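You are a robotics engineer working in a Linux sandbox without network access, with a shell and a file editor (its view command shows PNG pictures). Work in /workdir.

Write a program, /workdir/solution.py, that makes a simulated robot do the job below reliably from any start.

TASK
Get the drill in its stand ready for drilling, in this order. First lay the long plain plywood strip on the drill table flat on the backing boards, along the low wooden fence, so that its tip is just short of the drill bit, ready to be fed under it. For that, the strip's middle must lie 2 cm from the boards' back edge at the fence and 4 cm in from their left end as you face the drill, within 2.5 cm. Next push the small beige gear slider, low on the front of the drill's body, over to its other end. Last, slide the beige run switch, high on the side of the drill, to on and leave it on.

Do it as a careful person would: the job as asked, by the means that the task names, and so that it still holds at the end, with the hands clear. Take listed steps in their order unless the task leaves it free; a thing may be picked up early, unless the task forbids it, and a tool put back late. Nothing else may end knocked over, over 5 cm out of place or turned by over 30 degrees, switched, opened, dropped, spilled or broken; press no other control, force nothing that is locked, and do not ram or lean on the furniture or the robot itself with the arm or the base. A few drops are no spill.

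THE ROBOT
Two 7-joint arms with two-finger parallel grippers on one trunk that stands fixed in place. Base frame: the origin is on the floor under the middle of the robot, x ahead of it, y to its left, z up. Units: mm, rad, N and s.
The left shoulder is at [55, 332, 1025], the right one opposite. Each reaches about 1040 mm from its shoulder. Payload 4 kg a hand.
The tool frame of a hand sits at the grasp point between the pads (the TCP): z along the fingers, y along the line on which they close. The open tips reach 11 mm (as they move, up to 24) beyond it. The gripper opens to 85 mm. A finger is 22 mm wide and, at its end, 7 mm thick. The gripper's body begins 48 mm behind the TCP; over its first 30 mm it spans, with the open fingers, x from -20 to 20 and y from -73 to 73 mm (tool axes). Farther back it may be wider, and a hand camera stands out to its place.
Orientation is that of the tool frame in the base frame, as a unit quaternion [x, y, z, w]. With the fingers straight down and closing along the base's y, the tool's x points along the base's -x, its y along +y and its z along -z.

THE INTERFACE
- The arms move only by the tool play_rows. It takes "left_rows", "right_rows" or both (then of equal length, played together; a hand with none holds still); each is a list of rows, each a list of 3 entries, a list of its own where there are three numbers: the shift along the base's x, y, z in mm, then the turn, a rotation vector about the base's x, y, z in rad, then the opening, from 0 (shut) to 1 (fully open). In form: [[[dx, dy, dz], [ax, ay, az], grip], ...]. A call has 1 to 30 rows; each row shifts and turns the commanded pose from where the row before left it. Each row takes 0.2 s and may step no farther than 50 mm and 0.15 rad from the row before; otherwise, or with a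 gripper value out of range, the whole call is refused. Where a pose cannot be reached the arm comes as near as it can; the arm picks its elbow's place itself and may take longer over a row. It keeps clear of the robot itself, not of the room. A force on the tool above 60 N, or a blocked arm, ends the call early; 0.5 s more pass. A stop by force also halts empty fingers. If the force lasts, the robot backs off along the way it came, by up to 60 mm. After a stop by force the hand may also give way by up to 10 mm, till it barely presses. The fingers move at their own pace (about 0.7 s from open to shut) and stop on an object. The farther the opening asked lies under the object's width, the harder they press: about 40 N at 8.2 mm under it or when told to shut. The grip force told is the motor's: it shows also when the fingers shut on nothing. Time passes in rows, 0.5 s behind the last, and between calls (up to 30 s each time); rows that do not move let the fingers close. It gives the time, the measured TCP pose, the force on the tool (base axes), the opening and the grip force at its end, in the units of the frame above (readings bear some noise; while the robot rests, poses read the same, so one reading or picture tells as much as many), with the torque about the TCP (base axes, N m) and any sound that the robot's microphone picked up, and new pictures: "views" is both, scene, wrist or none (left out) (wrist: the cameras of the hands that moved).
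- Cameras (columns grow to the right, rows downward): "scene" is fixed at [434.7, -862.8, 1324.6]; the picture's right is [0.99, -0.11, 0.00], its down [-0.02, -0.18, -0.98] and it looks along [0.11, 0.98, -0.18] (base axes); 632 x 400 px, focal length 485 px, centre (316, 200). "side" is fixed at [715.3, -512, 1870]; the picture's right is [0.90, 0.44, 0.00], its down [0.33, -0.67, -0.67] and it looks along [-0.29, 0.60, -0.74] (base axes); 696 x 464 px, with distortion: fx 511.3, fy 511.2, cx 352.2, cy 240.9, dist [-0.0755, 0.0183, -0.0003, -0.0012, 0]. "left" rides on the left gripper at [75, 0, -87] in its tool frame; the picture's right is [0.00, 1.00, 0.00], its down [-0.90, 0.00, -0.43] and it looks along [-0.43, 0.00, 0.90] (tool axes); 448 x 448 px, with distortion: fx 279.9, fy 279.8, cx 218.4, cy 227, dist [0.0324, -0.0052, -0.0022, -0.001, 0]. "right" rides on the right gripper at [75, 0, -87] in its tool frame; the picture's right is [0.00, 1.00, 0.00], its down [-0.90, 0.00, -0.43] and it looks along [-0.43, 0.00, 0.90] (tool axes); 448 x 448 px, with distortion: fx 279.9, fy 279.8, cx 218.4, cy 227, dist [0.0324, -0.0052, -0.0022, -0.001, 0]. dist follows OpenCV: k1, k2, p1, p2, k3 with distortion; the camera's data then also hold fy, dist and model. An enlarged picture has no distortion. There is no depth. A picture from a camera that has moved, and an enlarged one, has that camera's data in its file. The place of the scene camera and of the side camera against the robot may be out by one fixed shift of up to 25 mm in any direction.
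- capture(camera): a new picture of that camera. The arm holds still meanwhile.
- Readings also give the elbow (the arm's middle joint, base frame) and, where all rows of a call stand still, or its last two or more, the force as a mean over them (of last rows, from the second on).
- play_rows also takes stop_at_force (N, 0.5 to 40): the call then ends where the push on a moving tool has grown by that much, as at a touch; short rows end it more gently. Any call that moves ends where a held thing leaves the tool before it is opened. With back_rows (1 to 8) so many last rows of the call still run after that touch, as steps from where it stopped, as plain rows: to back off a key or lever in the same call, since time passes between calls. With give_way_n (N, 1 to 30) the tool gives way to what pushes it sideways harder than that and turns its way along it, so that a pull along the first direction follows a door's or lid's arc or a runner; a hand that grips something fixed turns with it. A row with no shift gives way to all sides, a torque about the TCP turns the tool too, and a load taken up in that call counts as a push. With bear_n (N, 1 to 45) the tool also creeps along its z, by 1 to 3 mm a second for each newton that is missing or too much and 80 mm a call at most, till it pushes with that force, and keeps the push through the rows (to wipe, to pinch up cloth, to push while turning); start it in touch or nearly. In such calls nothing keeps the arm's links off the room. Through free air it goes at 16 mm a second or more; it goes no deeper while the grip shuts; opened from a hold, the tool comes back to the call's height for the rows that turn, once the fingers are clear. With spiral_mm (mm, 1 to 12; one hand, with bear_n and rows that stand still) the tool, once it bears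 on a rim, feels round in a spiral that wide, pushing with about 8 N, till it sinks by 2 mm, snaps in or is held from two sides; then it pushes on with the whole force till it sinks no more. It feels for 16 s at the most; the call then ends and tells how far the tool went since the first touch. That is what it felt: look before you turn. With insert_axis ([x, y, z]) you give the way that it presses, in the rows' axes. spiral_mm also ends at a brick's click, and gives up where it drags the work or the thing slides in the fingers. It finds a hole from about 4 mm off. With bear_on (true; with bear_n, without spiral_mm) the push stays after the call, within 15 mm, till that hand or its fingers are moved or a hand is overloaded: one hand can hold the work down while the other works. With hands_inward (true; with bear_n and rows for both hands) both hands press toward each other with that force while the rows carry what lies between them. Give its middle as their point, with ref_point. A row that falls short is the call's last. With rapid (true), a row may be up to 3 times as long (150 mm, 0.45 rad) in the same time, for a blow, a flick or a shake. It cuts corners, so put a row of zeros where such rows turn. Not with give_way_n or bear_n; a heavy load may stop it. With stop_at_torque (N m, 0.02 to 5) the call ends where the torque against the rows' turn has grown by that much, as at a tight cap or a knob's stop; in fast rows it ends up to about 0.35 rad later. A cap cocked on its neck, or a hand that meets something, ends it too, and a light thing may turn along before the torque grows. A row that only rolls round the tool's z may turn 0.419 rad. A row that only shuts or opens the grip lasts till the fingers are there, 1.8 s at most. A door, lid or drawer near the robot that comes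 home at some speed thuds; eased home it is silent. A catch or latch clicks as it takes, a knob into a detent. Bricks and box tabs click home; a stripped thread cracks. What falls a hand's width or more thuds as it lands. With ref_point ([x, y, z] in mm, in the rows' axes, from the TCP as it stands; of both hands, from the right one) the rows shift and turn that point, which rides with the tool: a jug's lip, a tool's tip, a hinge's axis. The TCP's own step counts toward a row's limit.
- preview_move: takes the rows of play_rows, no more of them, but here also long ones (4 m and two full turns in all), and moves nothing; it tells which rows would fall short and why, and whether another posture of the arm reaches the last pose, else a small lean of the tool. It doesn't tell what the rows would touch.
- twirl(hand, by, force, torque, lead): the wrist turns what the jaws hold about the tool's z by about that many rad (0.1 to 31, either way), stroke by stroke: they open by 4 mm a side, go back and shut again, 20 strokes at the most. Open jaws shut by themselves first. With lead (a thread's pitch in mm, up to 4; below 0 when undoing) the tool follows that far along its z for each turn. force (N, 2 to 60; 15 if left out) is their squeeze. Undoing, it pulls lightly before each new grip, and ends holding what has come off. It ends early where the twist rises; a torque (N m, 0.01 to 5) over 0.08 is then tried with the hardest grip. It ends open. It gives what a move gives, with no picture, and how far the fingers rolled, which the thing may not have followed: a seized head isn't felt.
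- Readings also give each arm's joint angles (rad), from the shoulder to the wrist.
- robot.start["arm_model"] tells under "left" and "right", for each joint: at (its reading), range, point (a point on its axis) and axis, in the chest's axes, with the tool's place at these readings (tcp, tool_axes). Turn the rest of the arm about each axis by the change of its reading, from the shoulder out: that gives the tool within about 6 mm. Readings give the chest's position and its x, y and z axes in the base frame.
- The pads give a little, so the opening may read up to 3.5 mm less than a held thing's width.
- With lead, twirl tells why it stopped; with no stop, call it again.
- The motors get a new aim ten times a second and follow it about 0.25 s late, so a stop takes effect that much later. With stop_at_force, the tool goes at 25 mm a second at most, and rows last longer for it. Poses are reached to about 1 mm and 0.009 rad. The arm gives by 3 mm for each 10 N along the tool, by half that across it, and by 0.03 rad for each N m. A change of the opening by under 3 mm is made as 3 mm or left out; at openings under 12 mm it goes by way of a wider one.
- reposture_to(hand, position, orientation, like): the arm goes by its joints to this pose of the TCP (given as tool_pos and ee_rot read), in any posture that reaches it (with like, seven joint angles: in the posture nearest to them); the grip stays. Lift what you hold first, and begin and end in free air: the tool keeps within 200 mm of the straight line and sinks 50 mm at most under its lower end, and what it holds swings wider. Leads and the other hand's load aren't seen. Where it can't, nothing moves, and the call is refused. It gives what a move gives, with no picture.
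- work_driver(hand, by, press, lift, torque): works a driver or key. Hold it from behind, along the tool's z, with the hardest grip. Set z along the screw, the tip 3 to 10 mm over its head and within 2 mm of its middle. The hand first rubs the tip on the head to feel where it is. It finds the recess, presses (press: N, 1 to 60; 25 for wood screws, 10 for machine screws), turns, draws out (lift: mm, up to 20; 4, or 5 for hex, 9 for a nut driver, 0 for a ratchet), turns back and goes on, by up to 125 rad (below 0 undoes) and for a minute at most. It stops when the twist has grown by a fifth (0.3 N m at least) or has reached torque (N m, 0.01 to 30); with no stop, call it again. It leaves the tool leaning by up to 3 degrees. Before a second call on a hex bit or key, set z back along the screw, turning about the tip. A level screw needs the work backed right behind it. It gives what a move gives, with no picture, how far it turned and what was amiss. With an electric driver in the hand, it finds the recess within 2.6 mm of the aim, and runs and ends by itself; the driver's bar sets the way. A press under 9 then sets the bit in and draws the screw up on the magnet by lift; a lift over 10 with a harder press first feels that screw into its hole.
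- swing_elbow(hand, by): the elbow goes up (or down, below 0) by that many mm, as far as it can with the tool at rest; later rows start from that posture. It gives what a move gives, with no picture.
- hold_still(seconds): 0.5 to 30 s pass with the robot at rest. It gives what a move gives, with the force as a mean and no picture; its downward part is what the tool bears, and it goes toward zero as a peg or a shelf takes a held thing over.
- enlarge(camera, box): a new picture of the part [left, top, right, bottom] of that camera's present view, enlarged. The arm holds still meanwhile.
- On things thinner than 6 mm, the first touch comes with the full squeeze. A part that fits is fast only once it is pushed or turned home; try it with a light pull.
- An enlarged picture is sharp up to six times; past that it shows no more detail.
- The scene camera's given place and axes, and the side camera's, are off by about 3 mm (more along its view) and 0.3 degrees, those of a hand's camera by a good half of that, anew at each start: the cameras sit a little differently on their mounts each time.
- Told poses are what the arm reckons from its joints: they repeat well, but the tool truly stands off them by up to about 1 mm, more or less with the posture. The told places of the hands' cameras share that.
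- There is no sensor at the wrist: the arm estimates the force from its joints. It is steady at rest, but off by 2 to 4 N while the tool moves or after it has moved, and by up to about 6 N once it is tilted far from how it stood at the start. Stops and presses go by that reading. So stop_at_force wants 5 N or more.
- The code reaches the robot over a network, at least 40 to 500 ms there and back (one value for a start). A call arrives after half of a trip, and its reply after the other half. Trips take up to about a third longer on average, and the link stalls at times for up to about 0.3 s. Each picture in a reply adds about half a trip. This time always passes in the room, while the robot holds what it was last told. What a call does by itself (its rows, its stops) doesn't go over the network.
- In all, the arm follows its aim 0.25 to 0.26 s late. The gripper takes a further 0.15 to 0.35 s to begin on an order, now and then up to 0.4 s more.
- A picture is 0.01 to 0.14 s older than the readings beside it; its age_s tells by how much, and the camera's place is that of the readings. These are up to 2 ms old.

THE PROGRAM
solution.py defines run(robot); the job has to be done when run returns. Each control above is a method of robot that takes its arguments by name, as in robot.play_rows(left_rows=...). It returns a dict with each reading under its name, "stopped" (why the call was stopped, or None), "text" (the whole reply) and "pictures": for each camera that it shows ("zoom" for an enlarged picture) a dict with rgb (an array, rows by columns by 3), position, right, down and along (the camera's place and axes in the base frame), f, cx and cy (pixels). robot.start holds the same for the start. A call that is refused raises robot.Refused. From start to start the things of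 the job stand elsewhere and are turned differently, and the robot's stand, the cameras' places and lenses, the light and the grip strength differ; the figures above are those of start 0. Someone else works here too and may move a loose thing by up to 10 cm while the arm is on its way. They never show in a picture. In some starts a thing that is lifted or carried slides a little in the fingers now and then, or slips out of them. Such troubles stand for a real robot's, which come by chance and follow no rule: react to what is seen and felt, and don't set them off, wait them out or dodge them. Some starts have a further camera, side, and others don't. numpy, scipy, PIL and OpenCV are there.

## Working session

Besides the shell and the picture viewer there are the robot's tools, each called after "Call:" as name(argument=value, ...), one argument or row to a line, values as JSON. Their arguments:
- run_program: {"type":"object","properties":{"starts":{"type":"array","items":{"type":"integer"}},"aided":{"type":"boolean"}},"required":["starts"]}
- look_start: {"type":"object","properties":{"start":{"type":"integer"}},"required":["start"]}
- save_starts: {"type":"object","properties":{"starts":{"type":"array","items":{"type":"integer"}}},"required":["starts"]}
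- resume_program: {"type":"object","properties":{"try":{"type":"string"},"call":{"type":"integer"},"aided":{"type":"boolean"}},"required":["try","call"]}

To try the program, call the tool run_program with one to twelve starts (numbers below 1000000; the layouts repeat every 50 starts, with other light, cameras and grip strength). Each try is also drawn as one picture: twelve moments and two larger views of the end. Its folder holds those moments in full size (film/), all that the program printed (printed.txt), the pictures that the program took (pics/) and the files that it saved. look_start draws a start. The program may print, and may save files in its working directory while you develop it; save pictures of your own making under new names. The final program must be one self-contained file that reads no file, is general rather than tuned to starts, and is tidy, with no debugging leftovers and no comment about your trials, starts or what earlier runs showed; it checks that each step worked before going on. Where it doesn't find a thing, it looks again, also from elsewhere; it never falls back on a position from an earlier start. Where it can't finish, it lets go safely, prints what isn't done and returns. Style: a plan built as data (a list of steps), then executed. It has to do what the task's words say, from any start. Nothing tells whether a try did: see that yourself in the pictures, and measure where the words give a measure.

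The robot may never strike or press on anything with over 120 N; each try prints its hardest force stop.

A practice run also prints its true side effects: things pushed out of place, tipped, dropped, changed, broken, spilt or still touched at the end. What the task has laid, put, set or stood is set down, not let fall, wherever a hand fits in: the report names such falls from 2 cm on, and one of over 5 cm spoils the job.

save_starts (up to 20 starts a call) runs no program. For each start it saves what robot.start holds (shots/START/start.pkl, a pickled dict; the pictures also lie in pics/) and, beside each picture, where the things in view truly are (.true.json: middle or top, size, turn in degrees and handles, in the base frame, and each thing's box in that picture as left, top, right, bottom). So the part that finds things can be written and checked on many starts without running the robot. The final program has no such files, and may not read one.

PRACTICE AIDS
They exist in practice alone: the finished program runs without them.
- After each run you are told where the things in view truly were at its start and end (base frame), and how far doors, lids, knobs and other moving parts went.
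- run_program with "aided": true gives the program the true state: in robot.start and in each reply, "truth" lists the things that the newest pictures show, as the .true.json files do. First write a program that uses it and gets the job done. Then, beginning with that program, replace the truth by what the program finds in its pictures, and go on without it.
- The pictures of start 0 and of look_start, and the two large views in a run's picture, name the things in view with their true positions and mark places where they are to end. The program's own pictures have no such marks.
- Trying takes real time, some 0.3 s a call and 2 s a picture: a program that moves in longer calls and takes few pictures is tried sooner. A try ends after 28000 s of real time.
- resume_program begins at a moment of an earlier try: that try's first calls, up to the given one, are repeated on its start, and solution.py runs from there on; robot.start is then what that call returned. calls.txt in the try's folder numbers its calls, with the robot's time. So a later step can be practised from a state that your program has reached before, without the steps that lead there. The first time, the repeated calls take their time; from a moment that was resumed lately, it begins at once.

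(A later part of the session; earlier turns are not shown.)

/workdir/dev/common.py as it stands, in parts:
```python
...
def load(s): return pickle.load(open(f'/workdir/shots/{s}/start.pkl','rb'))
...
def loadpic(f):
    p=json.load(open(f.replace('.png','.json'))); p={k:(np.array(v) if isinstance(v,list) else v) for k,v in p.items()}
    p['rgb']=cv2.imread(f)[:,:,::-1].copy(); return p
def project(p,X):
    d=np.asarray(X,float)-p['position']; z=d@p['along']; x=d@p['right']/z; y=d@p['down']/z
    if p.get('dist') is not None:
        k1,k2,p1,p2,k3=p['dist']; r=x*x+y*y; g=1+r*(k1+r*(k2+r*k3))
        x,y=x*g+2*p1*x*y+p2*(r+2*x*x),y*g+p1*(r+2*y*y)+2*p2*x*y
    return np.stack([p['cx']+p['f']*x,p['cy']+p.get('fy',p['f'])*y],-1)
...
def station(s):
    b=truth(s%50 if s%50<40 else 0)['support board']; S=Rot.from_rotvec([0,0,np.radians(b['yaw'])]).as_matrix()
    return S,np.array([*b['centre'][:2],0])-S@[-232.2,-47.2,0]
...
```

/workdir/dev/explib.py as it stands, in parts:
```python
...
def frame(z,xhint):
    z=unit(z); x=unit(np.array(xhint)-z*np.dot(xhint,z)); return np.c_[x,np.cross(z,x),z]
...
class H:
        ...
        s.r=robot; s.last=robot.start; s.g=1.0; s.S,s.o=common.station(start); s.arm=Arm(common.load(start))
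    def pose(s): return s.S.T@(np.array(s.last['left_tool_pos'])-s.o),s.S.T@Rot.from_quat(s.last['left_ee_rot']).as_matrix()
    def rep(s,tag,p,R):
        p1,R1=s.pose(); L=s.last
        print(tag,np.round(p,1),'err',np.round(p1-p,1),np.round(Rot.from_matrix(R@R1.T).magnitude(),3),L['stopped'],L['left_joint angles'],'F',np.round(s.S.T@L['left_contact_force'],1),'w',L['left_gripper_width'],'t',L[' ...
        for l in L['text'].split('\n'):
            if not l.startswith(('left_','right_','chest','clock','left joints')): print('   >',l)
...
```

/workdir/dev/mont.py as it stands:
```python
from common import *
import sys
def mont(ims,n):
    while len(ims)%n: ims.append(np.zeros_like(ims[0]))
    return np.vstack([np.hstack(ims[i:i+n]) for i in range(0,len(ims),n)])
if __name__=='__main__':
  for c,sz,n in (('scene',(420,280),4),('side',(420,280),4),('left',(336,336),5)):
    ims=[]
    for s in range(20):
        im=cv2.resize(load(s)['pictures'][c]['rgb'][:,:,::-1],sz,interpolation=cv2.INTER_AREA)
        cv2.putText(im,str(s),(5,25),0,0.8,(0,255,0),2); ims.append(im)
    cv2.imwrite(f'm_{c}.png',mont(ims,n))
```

View /workdir/dev/show.png

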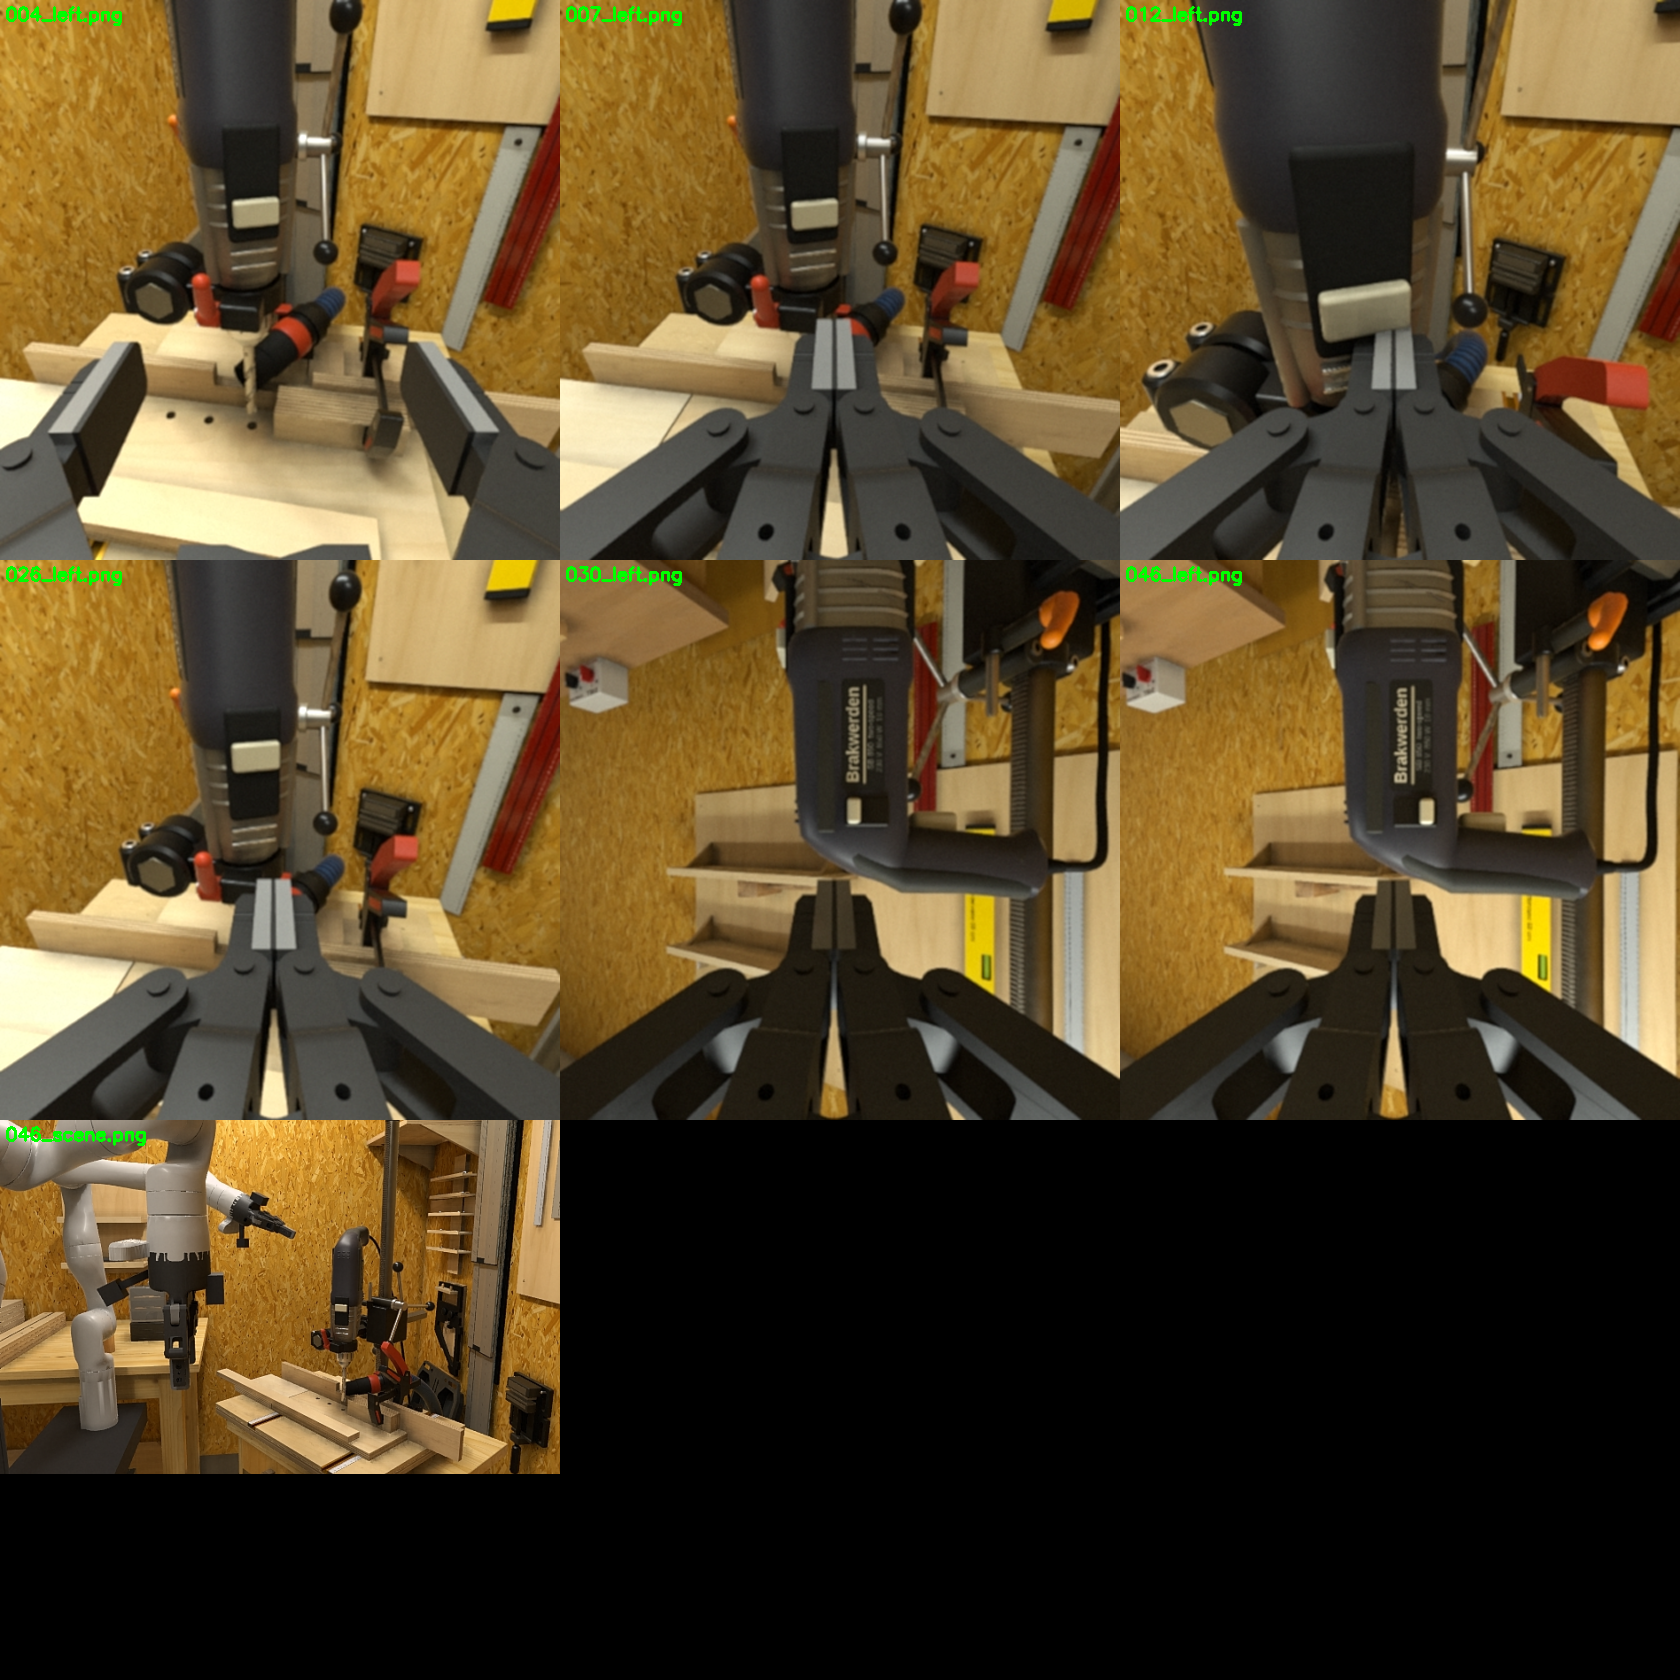

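```bash
cd /workdir/dev; cat > p1.py <<'E'
import itertools
from dataclasses import dataclass

import cv2
import numpy as np
from scipy.spatial.transform import Rotation

UP = np.array([0.0, 0.0, 1.0])
TABLE_Z, BOARD_Z = 825.0, 843.0
# (one end, other end, height): the brighter side lies to the left of the way from one end to the other.
STATION_EDGES = [
    ((-277.5, -205.3), (222.5, -205.3), TABLE_Z),    # table: front
    ((222.5, -205.3), (222.5, -50), TABLE_Z),        # table: right
    ((-277.5, -120), (-277.5, -205.3), TABLE_Z),     # table: left, before the boards
    ((-277.5, 190), (-277.5, 60), TABLE_Z),          # table: left, behind the fence
    ((-128.3, -125), (-128.3, -205), TABLE_Z),       # left track: ruler and slot
    ((-115.3, -205), (-115.3, -125), TABLE_Z),
    ((-98.3, -125), (-98.3, -205), TABLE_Z),
    ((124.5, -205), (124.5, -125), TABLE_Z),         # right track: slot
    ((141.0, -125), (141.0, -205), TABLE_Z),
    ((-318, 21.3), (-318, -115.7), BOARD_Z),         # boards: left
    ((-150, 21.3), (-318, 21.3), BOARD_Z),           # boards: back
]


def unit(vector):
    return np.asarray(vector, float) / np.linalg.norm(vector)


def turned(yaw):
    return Rotation.from_rotvec(UP * yaw).as_matrix()


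@dataclass
class Placement:
    """A frame that is shifted and turned about the vertical."""
    x: float = 0.0
    y: float = 0.0
    yaw: float = 0.0

    @property
    def axes(self):
        return turned(self.yaw)

    @property
    def origin(self):
        return np.array([self.x, self.y, 0.0])

    def outer(self, points):
        return np.asarray(points, float) @ self.axes.T + self.origin

    def inner(self, points):
        return (np.asarray(points, float) - self.origin) @ self.axes


class View:
    """A hand camera's picture that can be read at points of a frame; the gripper is blanked out."""

    def __init__(self, reading, hand, frame=Placement()):
        picture = reading["pictures"][hand]
        self.position = frame.inner(picture["position"])
        self.axes = np.array([picture[key] for key in ("right", "down", "along")]) @ frame.axes
        self.focal = np.array([picture["f"], picture.get("fy", picture["f"])])
        self.centre = np.array([picture["cx"], picture["cy"]])
        self.dist = picture.get("dist", [0.0] * 5)
        self.image = np.log(np.asarray(picture["rgb"], np.float32) + 10)
        tcp = frame.inner(reading[hand + "_tool_pos"])
        tool = frame.axes.T @ Rotation.from_quat(reading[hand + "_ee_rot"]).as_matrix()
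        blank = np.zeros(self.image.shape[:2], np.uint8)
        for part in gripper_parts(reading[hand + "_gripper_width"]):
            cv2.fillConvexPoly(blank, cv2.convexHull(self.pixels(part @ tool.T + tcp).astype(np.int32)), 1)
        self.image[blank > 0] = np.nan

    def pixels(self, points):
        local = (points - self.position) @ self.axes.T
        x, y = np.moveaxis(np.clip(local[..., :2] / np.maximum(local[..., 2:], 1e-3), -2, 2), -1, 0)
        k1, k2, p1, p2, k3 = self.dist
        r = x * x + y * y
        gain = 1 + r * (k1 + r * (k2 + r * k3))
        bent = [x * gain + 2 * p1 * x * y + p2 * (r + 2 * x * x), y * gain + p1 * (r + 2 * y * y) + 2 * p2 * x * y]
        return (np.stack(bent, -1) * self.focal + self.centre).astype(np.float32)

    def colours(self, points):
        """Logarithmic colours at a two-dimensional array of points, NaN where they are out of sight."""
        return cv2.remap(self.image, self.pixels(points), None, cv2.INTER_LINEAR, borderValue=(np.nan,) * 3)


def corners(xs, ys, zs):
    return np.array(list(itertools.product(xs, ys, zs)), float)


def gripper_parts(width):
    """Points in the tool frame whose convex hulls cover the gripper."""
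    half = width / 2
    tip = 27 - 12 * (width / 85) ** 2
    parts = [corners((-20, 33), (-45, 45), (-75, -48))]
    for side in (-1, 1):
        pad = corners((-13, 13), (side * (half - 2), side * (half + 10)), (tip - 40, tip))
        links = corners((-20, 20), (side * max(half - 14, 0), side * (half + 45)), (-50,))
        knuckle = corners((-16, 16), (side * (half + 24),), (tip - 36,))
        parts += [np.vstack([pad, knuckle]), np.vstack([links, knuckle, pad[::2]])]
    return parts


def edge_points(edges, spacing):
    """Evenly spaced points on the edges, and at each the direction toward its brighter side."""
    points, normals = [], []
    for one, other, z in edges:
        one, other = np.array([*one, z]), np.array([*other, z])
        count = max(1, round(np.linalg.norm(other - one) / spacing))
        points += [one + (other - one) * (i + 0.5) / count for i in range(count)]
        normals += [np.cross(UP, unit(other - one))] * count
    return np.array(points), np.array(normals)


def plane(origin, first, firsts, second, seconds):
    return origin + firsts[:, None, None] * first + seconds[None, :, None] * second


def guess_station(view, reach=520, cell=4.0, count=5):
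    """The placements at which the station's edges agree best with the picture, searched all round."""
    points, normals = edge_points(STATION_EDGES, 12)
    middle = points.mean(0) * [1, 1, 0]
    points = points - middle
    ahead = view.position + view.axes[2] * min((view.position[2] - TABLE_Z) / max(-view.axes[2, 2], 0.1), 600)
    rim = int(np.linalg.norm(points[:, :2], axis=1).max() / cell) + 1
    size = int(2 * reach / cell)
    steps = (np.arange(size + 2 * rim) - rim) * cell - reach
    slopes = {}
    for z in set(points[:, 2]):
        grey = view.colours(plane(np.array([*ahead[:2], z]), np.eye(3)[0], steps, np.eye(3)[1], steps)).mean(-1)
        slope = np.nan_to_num(np.stack(np.gradient(cv2.GaussianBlur(grey, (3, 3), 0)), -1))
        slope /= np.linalg.norm(slope, axis=-1, keepdims=True) + 0.04
        slopes[z] = cv2.GaussianBlur(slope, (3, 3), 0)
    found = []
    for yaw in np.radians(np.arange(-180, 180, 2)):
        axes, total, fields = turned(yaw), np.zeros((size, size), np.float32), {}
        for point, normal in zip(points @ axes.T, (normals @ axes.T).astype(np.float32)):
            key = (point[2], *normal)
            if key not in fields:
                fields[key] = slopes[point[2]][..., 0] * normal[0] + slopes[point[2]][..., 1] * normal[1]
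            i, j = np.rint(point[:2] / cell).astype(int) + rim
            total += fields[key][i:i + size, j:j + size]
        best = np.array(np.unravel_index(total.argmax(), total.shape))
        found.append((total.max(), Placement(*(ahead[:2] + steps[best + rim] - (axes @ middle)[:2]), yaw)))
    peaks = [this for before, this, after in zip(found[-1:] + found, found, found[1:] + found[:1])
             if this[0] >= max(before[0], after[0])]
    return [placement for _, placement in sorted(peaks, key=lambda peak: -peak[0])[:count]]


def edge_offsets(view, points, normals, reach):
    """How far along each normal the picture steps most from dark to bright, and how strongly."""
    across = np.arange(-reach - 1.5, reach + 1.75, 0.5)
    along = np.cross(normals, UP)
    lines = points[:, None] + across[None, :, None] * normals[:, None]
    grey = np.mean([view.colours(lines + shift * along[:, None]).mean(-1) for shift in (-2, 0, 2)], 0)
    rise = grey[:, 6:] - grey[:, :-6]
    seen = np.isfinite(rise).all(1)
    rise = np.nan_to_num(rise)
    peak = rise.argmax(1)
    near = np.abs(np.arange(rise.shape[1]) - peak[:, None]) <= 5
    weight = near * np.maximum(rise - 0.6 * rise.max(1, keepdims=True), 0) + 1e-9
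    return (weight @ across[3:-3]) / weight.sum(1), np.where(seen, rise.max(1), np.nan)


def fit_edges(views, edges, placement, reaches):
    """Snaps edges onto the pictures. Gives their placement, the length matched and the length in sight."""
    spacing = 6
    model, model_normals = edge_points(edges, spacing)
    for reach in reaches:
        points, normals = placement.outer(model), model_normals @ placement.axes.T
        offsets, strengths = np.concatenate([edge_offsets(view, points, normals, reach) for view in views], 1)
        moves = np.c_[normals[:, :2], np.cross(points - placement.origin, normals)[:, 2] / 200]
        moves = np.tile(moves, (len(views), 1))
        trust = np.clip(np.nan_to_num(strengths) / 0.15 - 0.2, 0, 1)
        change = np.zeros(3)
        for scale in (reach, reach / 2, reach / 4, 1.0):
            weights = trust / (1 + ((offsets - moves @ change) / scale) ** 2)
            change = np.linalg.solve(moves.T @ (moves * weights[:, None]) + 0.1 * np.eye(3), moves.T @ (weights * offsets))
        placement = Placement(placement.x + change[0], placement.y + change[1], placement.yaw + change[2] / 200)
    matched = (np.abs(offsets - moves @ change) < 1.5) & (np.nan_to_num(strengths) > 0.06)
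    return placement, spacing * matched.sum(), spacing * np.isfinite(strengths).sum()


def find_station(views):
    fits = [fit_edges(views, STATION_EDGES, guess, (8, 5, 4)) for view in views for guess in guess_station(view)]
    return sorted(fits, key=lambda f:-f[1])
E
cat > t1.py <<'E'
from common import *
from p1 import *
from mont import mont
import time,sys
ims=[]
for s in range(0,40):
    st=load(s); S,o=station(s); t=time.process_time()
    v=View(st,'left'); F=find_station([v]); p=F[0][0]
    alt=[f for f in F if np.hypot(f[0].x-p.x,f[0].y-p.y)>20 or abs(f[0].yaw-p.yaw)>.1]
    print(s,(S.T@(p.origin-o)).round(1)[:2],round(np.degrees(p.yaw-np.arctan2(S[1,0],S[0,0])),2),F[0][1:],alt[0][1:],round(time.process_time()-t,1),flush=True)
    if s<4: ims.append(np.nan_to_num(np.exp(v.image)-10,nan=255).astype(np.uint8)[:,:,::-1])
cv2.imwrite('a.png',mont(ims,4))
E
python t1.py 2>&1 | sed 's/np.int64//g'
```

```text
Traceback (most recent call last):
  File "/workdir/dev/t1.py", line 8, in <module>
    v=View(st,'left'); F=find_station([v]); p=F[0][0]
                         ~~~~~~~~~~~~^^^^^
  File "/workdir/dev/p1.py", line 186, in find_station
    fits = [fit_edges(views, STATION_EDGES, guess, (8, 5, 4)) for view in views for guess in guess_station(view)]
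                                                                                             ~~~~~~~~~~~~~^^^^^^
  File "/workdir/dev/p1.py", line 141, in guess_station
    fields[key] = slopes[point[2]][..., 0] * normal[0] + slopes[point[2]][..., 1] * normal[1]
                  ~~~~~~^^^^^^^^^^
KeyError: np.float64(824.9999999999999)
```

View /workdir/dev/a.png

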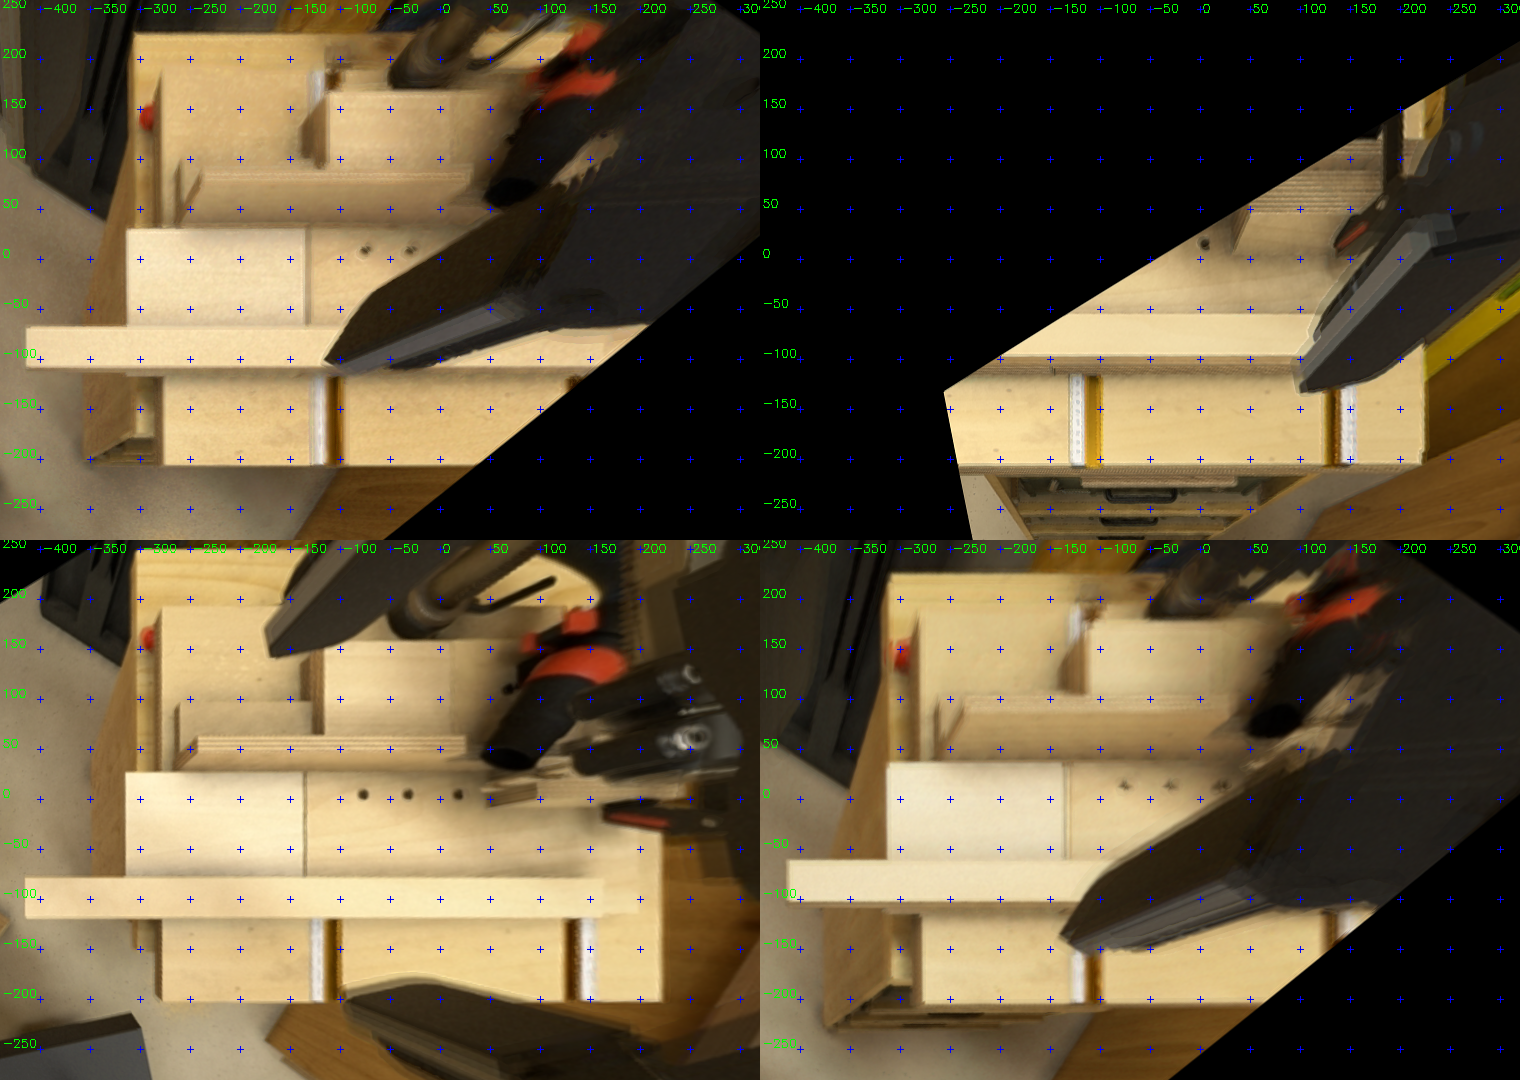

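```bash
cd /workdir/dev; python - <<'E'
s=open('p1.py').read()
s=s.replace("    return Rotation.from_rotvec(UP * yaw).as_matrix()","    c, s = np.cos(yaw), np.sin(yaw)\n    return np.array([[c, -s, 0], [s, c, 0], [0, 0, 1]])")
open('p1.py','w').write(s)
E
python t1.py 2>&1 | sed 's/np.int64//g'
```

```text
0 [ 0.6 -0.8] 0.11 ((642), (990)) ((468), (870)) 0.6
1 [ 0.7 -0.6] 0.27 ((618), (894)) ((384), (924)) 0.6
2 [0.6 2. ] 0.37 ((660), (834)) ((498), (1002)) 0.6
3 [ 2.4 -1.4] 0.14 ((870), (984)) ((432), (936)) 0.6
4 [-0.7  0.9] 0.25 ((630), (996)) ((414), (948)) 0.6
5 [-3.1  0.5] 0.13 ((642), (846)) ((462), (1008)) 0.6
6 [-1.5 -2.2] 0.28 ((936), (996)) ((480), (870)) 0.5
7 [ 0.9 -1.3] 0.05 ((840), (900)) ((444), (930)) 0.6
8 [-1.9  1.5] 0.03 ((714), (804)) ((264), (720)) 0.6
9 [ 1.9 -1.1] 0.21 ((720), (816)) ((246), (708)) 0.6
10 [ 2.  -1.9] -0.74 ((486), (774)) ((312), (702)) 0.6
11 [-3.7  3.3] 0.25 ((732), (798)) ((300), (690)) 0.6
12 [-0.9 -3.3] 0.23 ((462), (648)) ((222), (1164)) 0.6
13 [ 0.7 -0.8] 0.16 ((444), (666)) ((276), (672)) 0.6
14 [-0.9  0.1] 0.21 ((780), (996)) ((414), (948)) 0.6
15 [-4.9  5.5] 0.54 ((696), (774)) ((372), (666)) 0.6
16 [-2.3  0.3] 0.6 ((624), (834)) ((282), (720)) 0.6
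17 [-0.7 -3.6] 0.07 ((894), (1020)) ((444), (960)) 0.6
18 [-1.4  1.2] 0.05 ((696), (888)) ((414), (924)) 0.6
19 [-5.5 -0.3] 0.41 ((894), (1008)) ((480), (888)) 0.6
20 [1.8 2.2] 0.02 ((636), (798)) ((312), (708)) 0.6
21 [-0.5 -4.9] -0.01 ((384), (822)) ((306), (768)) 0.6
22 [-2.8  1. ] 0.0 ((708), (804)) ((336), (672)) 0.6
23 [-1.6 -2.9] 0.55 ((390), (858)) ((348), (648)) 0.6
24 [-4.8 -1.6] -0.08 ((612), (858)) ((366), (684)) 0.6
25 [-1.  -1.8] 0.03 ((750), (822)) ((264), (720)) 0.6
26 [-0.7  2.7] 0.13 ((696), (840)) ((480), (1008)) 0.6
27 [ 1.7 -1.4] -0.17 ((702), (810)) ((342), (636)) 0.6
28 [ 1.5 -2. ] -0.18 ((594), (798)) ((318), (720)) 0.6
29 [ 3.4 -1.7] -0.5 ((546), (804)) ((294), (720)) 0.6
30 [-1.1 -1.6] -0.14 ((642), (786)) ((324), (630)) 0.6
31 [-1.9  1.3] 0.39 ((924), (996)) ((492), (888)) 0.6
32 [-1.7  3.4] 0.48 ((690), (840)) ((462), (1008)) 0.6
33 [ 3.3 -1.1] 0.0 ((870), (984)) ((480), (870)) 0.6
34 [-2.5  0.7] 0.06 ((708), (816)) ((312), (720)) 0.6
35 [-0.4 -0.7] -0.13 ((558), (798)) ((282), (708)) 0.6
36 [-0.9  1.7] 0.05 ((714), (804)) ((324), (630)) 0.6
37 [-1.8 -0.4] -0.23 ((666), (792)) ((324), (630)) 0.6
38 [-0.4 -1.2] 0.17 ((690), (804)) ((258), (690)) 0.6
39 [-0.6 -6. ] -0.37 ((498), (840)) ((300), (744)) 0.6
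```

View /workdir/dev/a.png

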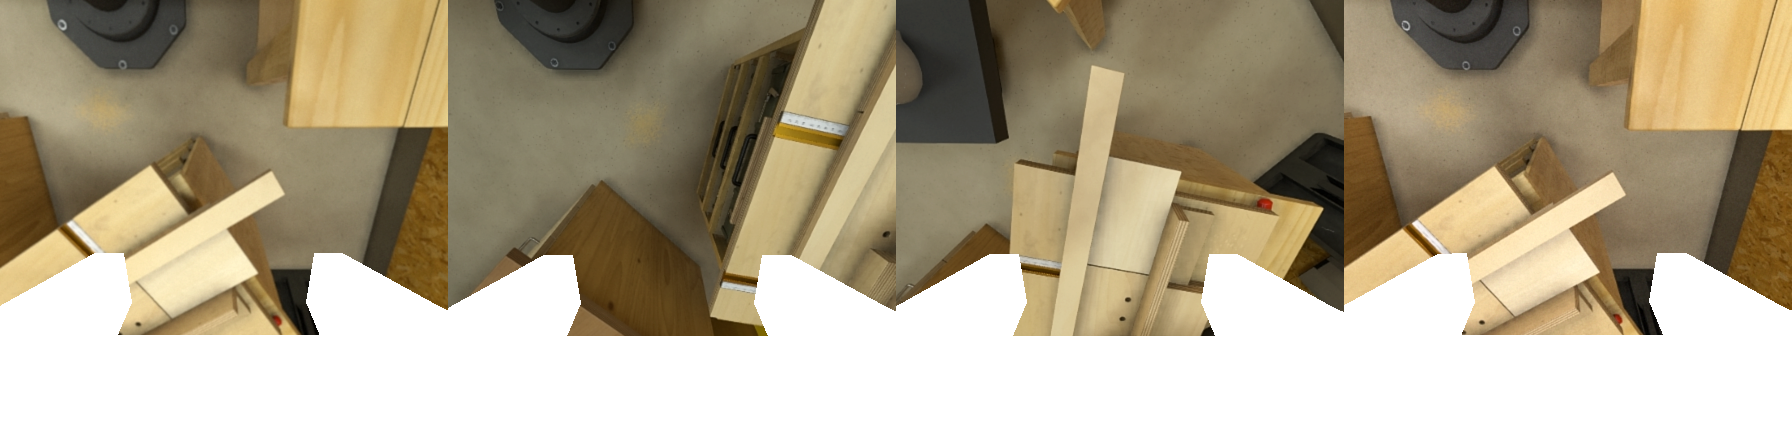

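```bash
cd /workdir/dev; python - <<'E'
s=open('p1.py').read()
a=s.index('def gripper_parts'); b=s.index('def edge_points')
s=s[:a]+'''def gripper_parts(width):
    """Points in the tool frame whose convex hulls cover the gripper."""
    half = width / 2
    tip = 26 - 13 * (width / 85) ** 2
    parts = [corners((-20, 40), (-35, 35), (-75, -65))]
    for side in (-1, 1):
        pad = corners((-13, 13), (side * (half - 2), side * (half + 10)), (tip - 42, tip))
        knuckle = corners((-16, 16), (side * (half + 2), side * (half + 24)), (tip - 38,))
        links = corners((-20, 20), (side * max(half - 22, 0), side * 75), (-62,))
        parts += [np.vstack([pad, knuckle]), np.vstack([links, knuckle])]
    return parts


'''+s[b:]
open('p1.py','w').write(s)
E
cat > t2.py <<'E'
from common import *
from p1 import *
from mont import mont
def reading(f,w):
    p=loadpic(f); C=np.array([p['right'],p['down'],p['along']]).T
    T=np.array([[0,1,0],[-0.902,0,-0.432],[-0.432,0,0.902]]).T
    R=Rotation.from_matrix(C@np.linalg.inv(T)); 
    return {'pictures':{'left':p},'left_tool_pos':p['position']-R.apply([75,0,-87]),'left_ee_rot':R.as_quat(),'left_gripper_width':w}
if __name__=='__main__':
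    ims=[]
    for f,w in (('006_start1/pics/003',85),('006_start1/pics/007',64),('006_start1/pics/011',38),('005_start0/pics/007',0)):
        r=reading(f'/workdir/runs/{f}_left.png',w); v=View(r,'left'); im=r['pictures']['left']['rgb'].copy()
        m=np.isnan(v.image[...,0]); im[m]=im[m]*.6+np.array([0,60,100]); ims.append(im[:,:,::-1])
    cv2.imwrite('a.png',mont(ims,4))
E
python t2.py
```

```text
(no output)
```

View /workdir/dev/a.png

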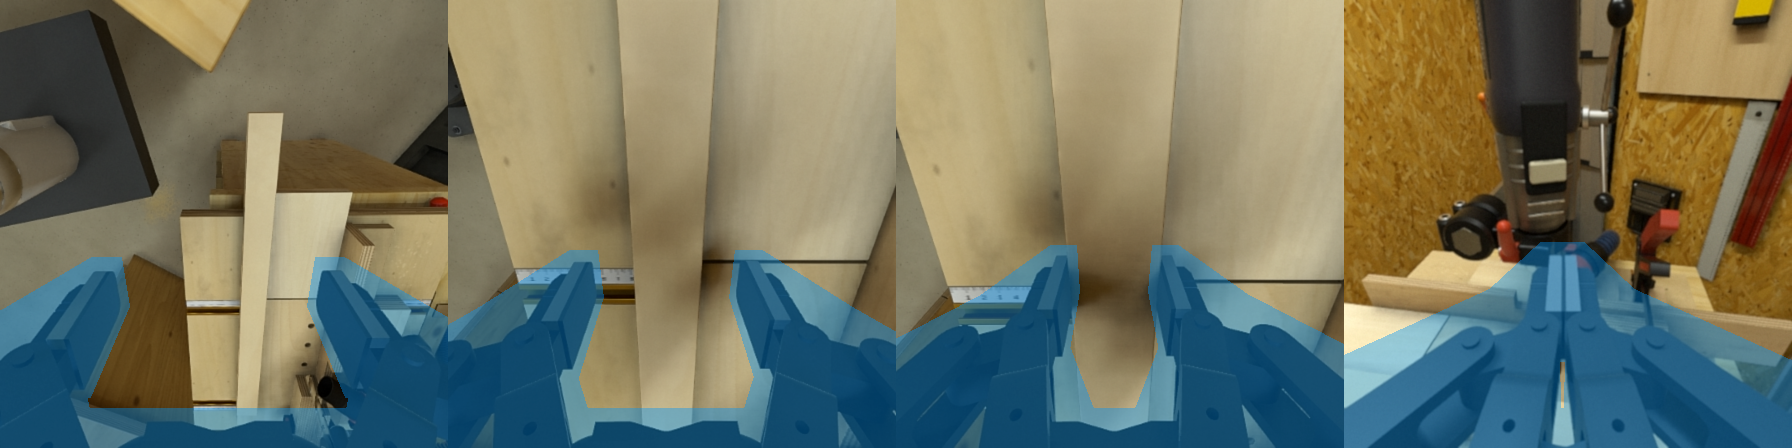

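```bash
cd /workdir/dev; cat > p2.py <<'E'
from p1 import *

def tool_axes(along, camera_side):
    """Tool axes, as columns, with the fingers along one direction and the camera toward another."""
    z = unit(along)
    x = unit(camera_side - z * (camera_side @ z))
    return np.c_[x, np.cross(z, x), z]


def turn_between(axes, goal):
    return Rotation.from_matrix(goal @ axes.T).as_rotvec()


def room_to_station(points):
    """How far points keep from the drill in its stand, the table, and the wall behind them."""
    u, v, z = points.T
    stand = np.hypot(np.hypot(u, v - np.clip(v, 0, 190)) - 60, np.maximum(z - 1300 - 5 * np.maximum(v - 90, 0), 0))
    return np.min([stand, z - 890, 300 - v], 0)


class Linkage:
    """The arm's kinematics in the station frame, to choose postures."""

    def __init__(self, start, station):
        model = start["arm_model"][HAND]
        chest = np.array(start["chest axes"])
        self.rest, self.limits = np.array(model["at"]), np.array(model["range"])
        self.pivots = station.inner(np.array(model["point"]) @ chest + start["chest position"])
        self.spindles = np.array([unit(axis) for axis in model["axis"]]) @ chest @ station.axes
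        self.tcp = station.inner(np.array(model["tcp"]) @ chest + start["chest position"])
        self.tool = Rotation.from_matrix((np.array(model["tool_axes"]) @ chest @ station.axes).T).as_matrix()

    def forward(self, joints):
        """TCP, tool axes, and the joints' pivots and axes."""
        turn, shift, pivots, spindles = np.eye(3), np.zeros(3), [], []
        turns = Rotation.from_rotvec(self.spindles * (joints - self.rest)[:, None]).as_matrix()
        for pivot, spindle, joint_turn in zip(self.pivots, self.spindles, turns):
            pivots.append(turn @ pivot + shift)
            spindles.append(turn @ spindle)
            turn = turn @ joint_turn
            shift = pivots[-1] - turn @ pivot
        return turn @ self.tcp + shift, turn @ self.tool, np.array(pivots), np.array(spindles)

    def solve(self, position, axes, joints):
        for _ in range(50):
            tcp, tool, pivots, spindles = self.forward(joints)
            error = np.r_[(position - tcp) / 300, turn_between(tool, axes)]
            if np.linalg.norm(error) < 2e-3:
                return joints
            jacobian = np.vstack([np.cross(spindles, tcp - pivots).T / 300, spindles.T])
            change = jacobian.T @ np.linalg.solve(jacobian @ jacobian.T + 1e-3 * np.eye(6), error)
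            joints = joints + change * min(1, 0.4 / np.abs(change).max())
            joints = np.clip((joints + np.pi) % (2 * np.pi) - np.pi, *self.limits.T)
        return None

    def clearance(self, joints):
        tcp, tool, pivots, _ = self.forward(joints)
        links = np.vstack([np.linspace(pivots[3], pivots[5], 5), np.linspace(pivots[5], tcp - 60 * tool[:, 2], 4)])
        return min(room_to_station(links).min() - 60, room_to_station(HAND_TIPS @ tool.T + tcp).min() - 25)

    def choose(self, now, positions, axes):
        """Joints for the first position that are safe to swing to and leave room to go on to the others."""
        seeds = np.random.default_rng(0).uniform(*(0.8 * self.limits.T), (60, 7))
        rated = []
        for seed in [now, *seeds]:
            postures = [self.solve(positions[0], axes, seed)]
            if postures[0] is None or self.forward(postures[0])[2][3, 2] < self.pivots[1, 2] + 100:
                continue
            postures += [self.solve(position, axes, postures[0]) for position in positions[1:]]
            if any(posture is None for posture in postures):
                continue
            postures = np.array(postures)
            margin = min((postures - self.limits[:, 0]).min(), (self.limits[:, 1] - postures).min(),
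                         np.abs(postures[:, 5]).min())
            clearance = min(self.clearance(joints) for joints in np.linspace(now, postures[0], 20))
            elbow = min(self.forward(joints)[2][3, 2] for joints in postures) - self.pivots[1, 2]
            swing = np.linalg.norm(postures[0] - now)
            rating = 2 * min(margin, 0.5) + min(clearance, 80) / 80 + min(elbow, 250) / 500 - swing / 20
            rated.append((rating, postures[0], margin, clearance, elbow))
        return sorted(rated, key=lambda r: -r[0])
HAND='left'
HAND_TIPS = np.array([[0, 0, 10], [0, 55, -20], [0, -55, -20], [85, 0, -87]], float)
E
cat > t3.py <<'E'
from common import *
from p2 import *
import time
np.set_printoptions(suppress=True,linewidth=200)
n1=np.array([0.437,-0.899,0]); n2=np.array([-0.899,-0.437,0]); Z=UP
def dirn(n,side,swing,tilt):
    a,b=np.radians([swing,tilt]); return -(n*np.cos(a)+side*np.sin(a))*np.cos(b)-Z*np.sin(b)
for s in (0,8,12,1,2):
    st=load(s); S,o=station(s); L=Linkage(st,Placement(o[0],o[1],np.arctan2(S[1,0],S[0,0])))
    q=np.array(st['left_joint angles']); print('start',s)
    D=tool_axes(-Z,np.array([-1.,0,0]))
    zg=dirn(n1,n2,17,5); zs=dirn(n2,n1,0,27)
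    g=n1*45+Z*1092; w=n2*41-n1*8+Z*1237
    for name,P,A in (('strip',np.array([[-400,-130,1090],[-163,-99,868],[-293,-3,868],[-450,-60,1100.]]),D),
        ('gear',np.array([g-zg*190,g-zg*15-Z*20,g-zg*15+Z*10]),tool_axes(zg,Z)),
        ('switch',np.array([w-zs*190,w-zs*15+n1*20,w-zs*15-n1*15]),tool_axes(zs,-Z))):
        t=time.process_time(); R=L.choose(q,P,A)
        for r in R[:2]: print('  ',name,len(R),round(r[0],2),r[1].round(1),'margin %.2f clear %.0f elbow %.0f'%r[2:],'swing %.1f'%np.abs(r[1]-q).max(),round(time.process_time()-t,1))
        q=R[0][1]
E
python t3.py
```

```text
start 0
   strip 49 2.23 [ 0.5  0.   0.7  1.7 -0.   1.4 -1.9] margin 0.55 clear 114 elbow 326 swing 4.3 0.4
   strip 49 2.22 [ 0.8  0.   1.   1.7 -0.   1.4 -1.9] margin 0.53 clear 107 elbow 305 swing 4.3 0.4
   gear 26 2.18 [-1.7 -1.1 -2.3  1.   0.8  1.5 -1.8] margin 0.58 clear 138 elbow 193 swing 3.0 0.2
   gear 26 2.09 [-1.6 -1.2 -2.   1.   0.5  1.4 -1.7] margin 0.68 clear 138 elbow 141 swing 2.7 0.2
   switch 61 2.3 [ 0.3 -0.2  0.4  1.7 -0.7  0.8 -2.2] margin 0.52 clear 118 elbow 414 swing 2.7 0.3
   switch 61 2.28 [ 0.7 -0.2  0.7  1.7 -0.5  0.7 -2.4] margin 0.60 clear 118 elbow 409 swing 3.0 0.3
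start 8
   strip 54 2.33 [ 0.5  0.2  0.8  1.6 -0.1  1.5 -1.9] margin 0.51 clear 165 elbow 298 swing 2.4 0.4
   strip 54 2.23 [ 0.7  0.3  1.2  1.6 -0.2  1.5 -1.7] margin 0.46 clear 165 elbow 271 swing 2.7 0.4
   gear 26 2.14 [-1.8 -1.1 -2.4  0.9  0.8  1.5 -1.8] margin 0.59 clear 138 elbow 175 swing 3.1 0.2
   gear 26 2.07 [-1.8 -1.2 -2.   0.9  0.5  1.4 -1.6] margin 0.68 clear 138 elbow 133 swing 2.8 0.2
   switch 61 2.37 [-1.7 -0.2 -1.3  1.5 -1.1  1.1 -2. ] margin 0.65 clear 83 elbow 365 swing 2.0 0.3
   switch 61 2.3 [-0.1 -0.   0.   1.6 -0.9  0.9 -2.1] margin 0.49 clear 118 elbow 403 swing 2.4 0.3
start 12
   strip 54 2.23 [-0.6  0.2 -0.4  1.5  0.1  1.4 -2. ] margin 0.51 clear 165 elbow 308 swing 4.4 0.4
   strip 54 2.17 [ 0.5  0.3  1.   1.5 -0.2  1.5 -1.6] margin 0.45 clear 165 elbow 277 swing 4.1 0.4
   gear 29 2.25 [-1.8 -1.  -2.3  1.1  0.9  1.3 -1.9] margin 0.71 clear 138 elbow 195 swing 2.0 0.2
   gear 29 2.17 [-1.7 -1.1 -2.   1.1  0.6  1.2 -1.7] margin 0.83 clear 138 elbow 150 swing 1.7 0.2
   switch 61 2.32 [-0.3 -0.   0.1  1.5 -0.9  1.  -2. ] margin 0.58 clear 118 elbow 403 swing 2.4 0.3
   switch 61 2.31 [-0.1 -0.   0.2  1.5 -0.9  1.  -2. ] margin 0.62 clear 118 elbow 403 swing 2.6 0.3
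start 1
   strip 49 2.23 [-1.2 -0.1  0.3  1.8  0.   1.4 -1.4] margin 0.49 clear 100 elbow 374 swing 4.3 0.4
   strip 49 2.22 [ 0.4  0.2  2.2  1.8 -0.2  1.5 -1.1] margin 0.47 clear 88 elbow 344 swing 3.9 0.4
   gear 32 2.35 [-2.2 -0.8 -2.2  1.7  0.9  1.3 -2.1] margin 0.59 clear 93 elbow 263 swing 2.6 0.2
   gear 32 2.34 [-2.1 -0.9 -2.1  1.7  0.8  1.2 -2.1] margin 0.63 clear 96 elbow 245 swing 2.5 0.2
   switch 56 2.32 [-1.  -0.3  0.5  1.7 -0.9  1.4 -1.8] margin 0.66 clear 113 elbow 406 swing 2.7 0.3
   switch 56 2.32 [-1.  -0.3  0.5  1.7 -0.9  1.3 -1.8] margin 0.66 clear 114 elbow 405 swing 2.8 0.3
start 2
   strip 49 2.47 [-1.9 -0.1 -0.3  1.8 -0.   1.4 -1.4] margin 0.51 clear 165 elbow 365 swing 0.5 0.4
   strip 49 2.46 [-1.6 -0.1 -0.1  1.8 -0.   1.4 -1.4] margin 0.51 clear 165 elbow 372 swing 0.5 0.4
   gear 32 2.23 [-2.1 -0.9 -2.1  1.7  0.8  1.2 -2.1] margin 0.63 clear 69 elbow 245 swing 1.8 0.2
   gear 32 2.23 [-2.1 -0.9 -2.1  1.7  0.8  1.2 -2.1] margin 0.64 clear 69 elbow 239 swing 1.8 0.2
   switch 56 2.33 [-1.  -0.3  0.5  1.7 -0.9  1.4 -1.8] margin 0.66 clear 114 elbow 406 swing 2.7 0.3
   switch 56 2.33 [-1.  -0.3  0.5  1.7 -0.9  1.3 -1.8] margin 0.66 clear 115 elbow 405 swing 2.7 0.3
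```

```bash
cd /workdir/dev; cat > p3.py <<'E'
from p2 import *

class Unfinished(Exception):
    """A step of the plan cannot be brought to its end."""


class Hand:
    """The working hand, moved in the station frame."""

    def __init__(self, robot):
        self.robot = robot
        self.reading = robot.start
        self.station = Placement()
        self.grip = 1.0

    @property
    def position(self):
        return self.station.inner(self.reading[HAND + "_tool_pos"])

    @property
    def axes(self):
        return self.station.axes.T @ Rotation.from_quat(self.reading[HAND + "_ee_rot"]).as_matrix()

    @property
    def width(self):
        return self.reading[HAND + "_gripper_width"]

    def move(self, position, axes=None, step=35.0, guard=None):
        """Goes straight to a pose, with a guard only until it pushes that hard. Tells whether it got there."""
        shift = self.station.axes @ (position - self.position)
        turn = self.station.axes @ turn_between(self.axes, self.axes if axes is None else axes)
        count = int(np.ceil(max(np.linalg.norm(shift) / step, np.linalg.norm(turn) / 0.1, 1)))
        rows = [[(shift / count).tolist(), (turn / count).tolist(), self.grip]] * count
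        options = {"stop_at_force": guard} if guard else {}
        for first in range(0, count, 30):
            self.reading = self.robot.play_rows(**{HAND + "_rows": rows[first:first + 30]}, **options)
            if self.reading["stopped"]:
                return False
        return np.linalg.norm(position - self.position) < 6

    def set_opening(self, width):
        self.grip = width / 85
        self.reading = self.robot.play_rows(**{HAND + "_rows": [[[0, 0, 0], [0, 0, 0], self.grip]]})

    def swing(self, positions, axes):
        now = np.array(self.reading[HAND + "_joint angles"])
        joints = Linkage(self.robot.start, self.station).choose(now, positions, axes)[0][1]
        self.reading = self.robot.reposture_to(
            hand=HAND, position=self.station.outer(positions[0]).tolist(),
            orientation=Rotation.from_matrix(self.station.axes @ axes).as_quat().tolist(), like=joints.tolist())

    def look(self):
        self.reading = self.robot.capture(camera=HAND)
        return View(self.reading, HAND, self.station)
E
cat > ../solution.py <<'E'
import sys; sys.path.insert(0,'/workdir/dev')
from p3 import *
import pickle
def run(robot):
    h=Hand(robot); out=[]
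    h.station=find_station([View(robot.start,'left')])[0][0]
    b={t['name']:t for t in robot.start['truth']}['support board']
    S=turned(np.radians(b['yaw'])); o=np.array([*b['centre'][:2],0])-S@[-232.2,-47.2,0]
    true=Placement(o[0],o[1],np.radians(b['yaw'])); h.station=true
    D=tool_axes(-UP,np.array([-1.,0,0]))
    h.swing(np.array([[-400,-130,1090],[-163,-99,868],[-293,-3,868],[-450,-60,1100.]]),D)
    rng=np.random.default_rng(int(abs(sum(robot.start['left_joint angles'])*1000)))
    def snap(tag):
        h.look(); r=h.reading; t=[t for t in r['truth'] if t['name']=='plywood strip'][0]
        c=true.inner(t['centre']); a=(t['yaw']-b['yaw']+90)%180-90
        out.append(dict(tag=tag,reading={k:v for k,v in r.items() if k!='truth'},station=(true.x,true.y,true.yaw),strip=(c,a))); return c,np.radians(a)
    for k in range(6):
        h.grip=1
        h.move([-400,-150,1090],D); snap('A')
        h.move([-430,-20,1090],D); c,a=snap('B')
        if k==5: break
        A=turned(a); off=min(-15,(-140-c[0])/np.cos(a)); g=c+A@[off,0,0]; g[2]=868
        h.grip=.75; h.move(g+[0,0,90],A@D); h.move(g+[0,0,25],A@D); snap('N')
        h.move(g,A@D,5,8); h.set_opening(25); h.move(g+[0,0,10],A@D,5)
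        while 1:
            c2=np.array([rng.uniform(-260,-50),rng.uniform(-105,-35),0]); a2=np.radians(rng.uniform(-20,20))
            pts=c2+np.linspace(-266,266,50)[:,None]*turned(a2)[:,0]
            if (pts[pts[:,0]>-285,1]<-5).all() and (pts[pts[:,0]>-20,1]<-45).all() and (c2+turned(a2)@[off,0,0])[1]<-45 and c2[0]+off<-125: break
            if (c2+turned(a2)@[off,0,0])[0]>-125: continue
        g2=c2+turned(a2)@[off,0,0]; g2[2]=868
        ok=h.move(g2+[0,0,10],turned(a2)@D,8,8)
        if not ok: print(k,h.reading['stopped'],h.width)
        h.move([*h.position[:2],867],None,2,6); h.set_opening(58); h.move(h.position+[0,0,100])
    pickle.dump(out,open('data.pkl','wb'))
E
cd ..; cp solution.py dev/collect1.py
```

```text
(no output)
```

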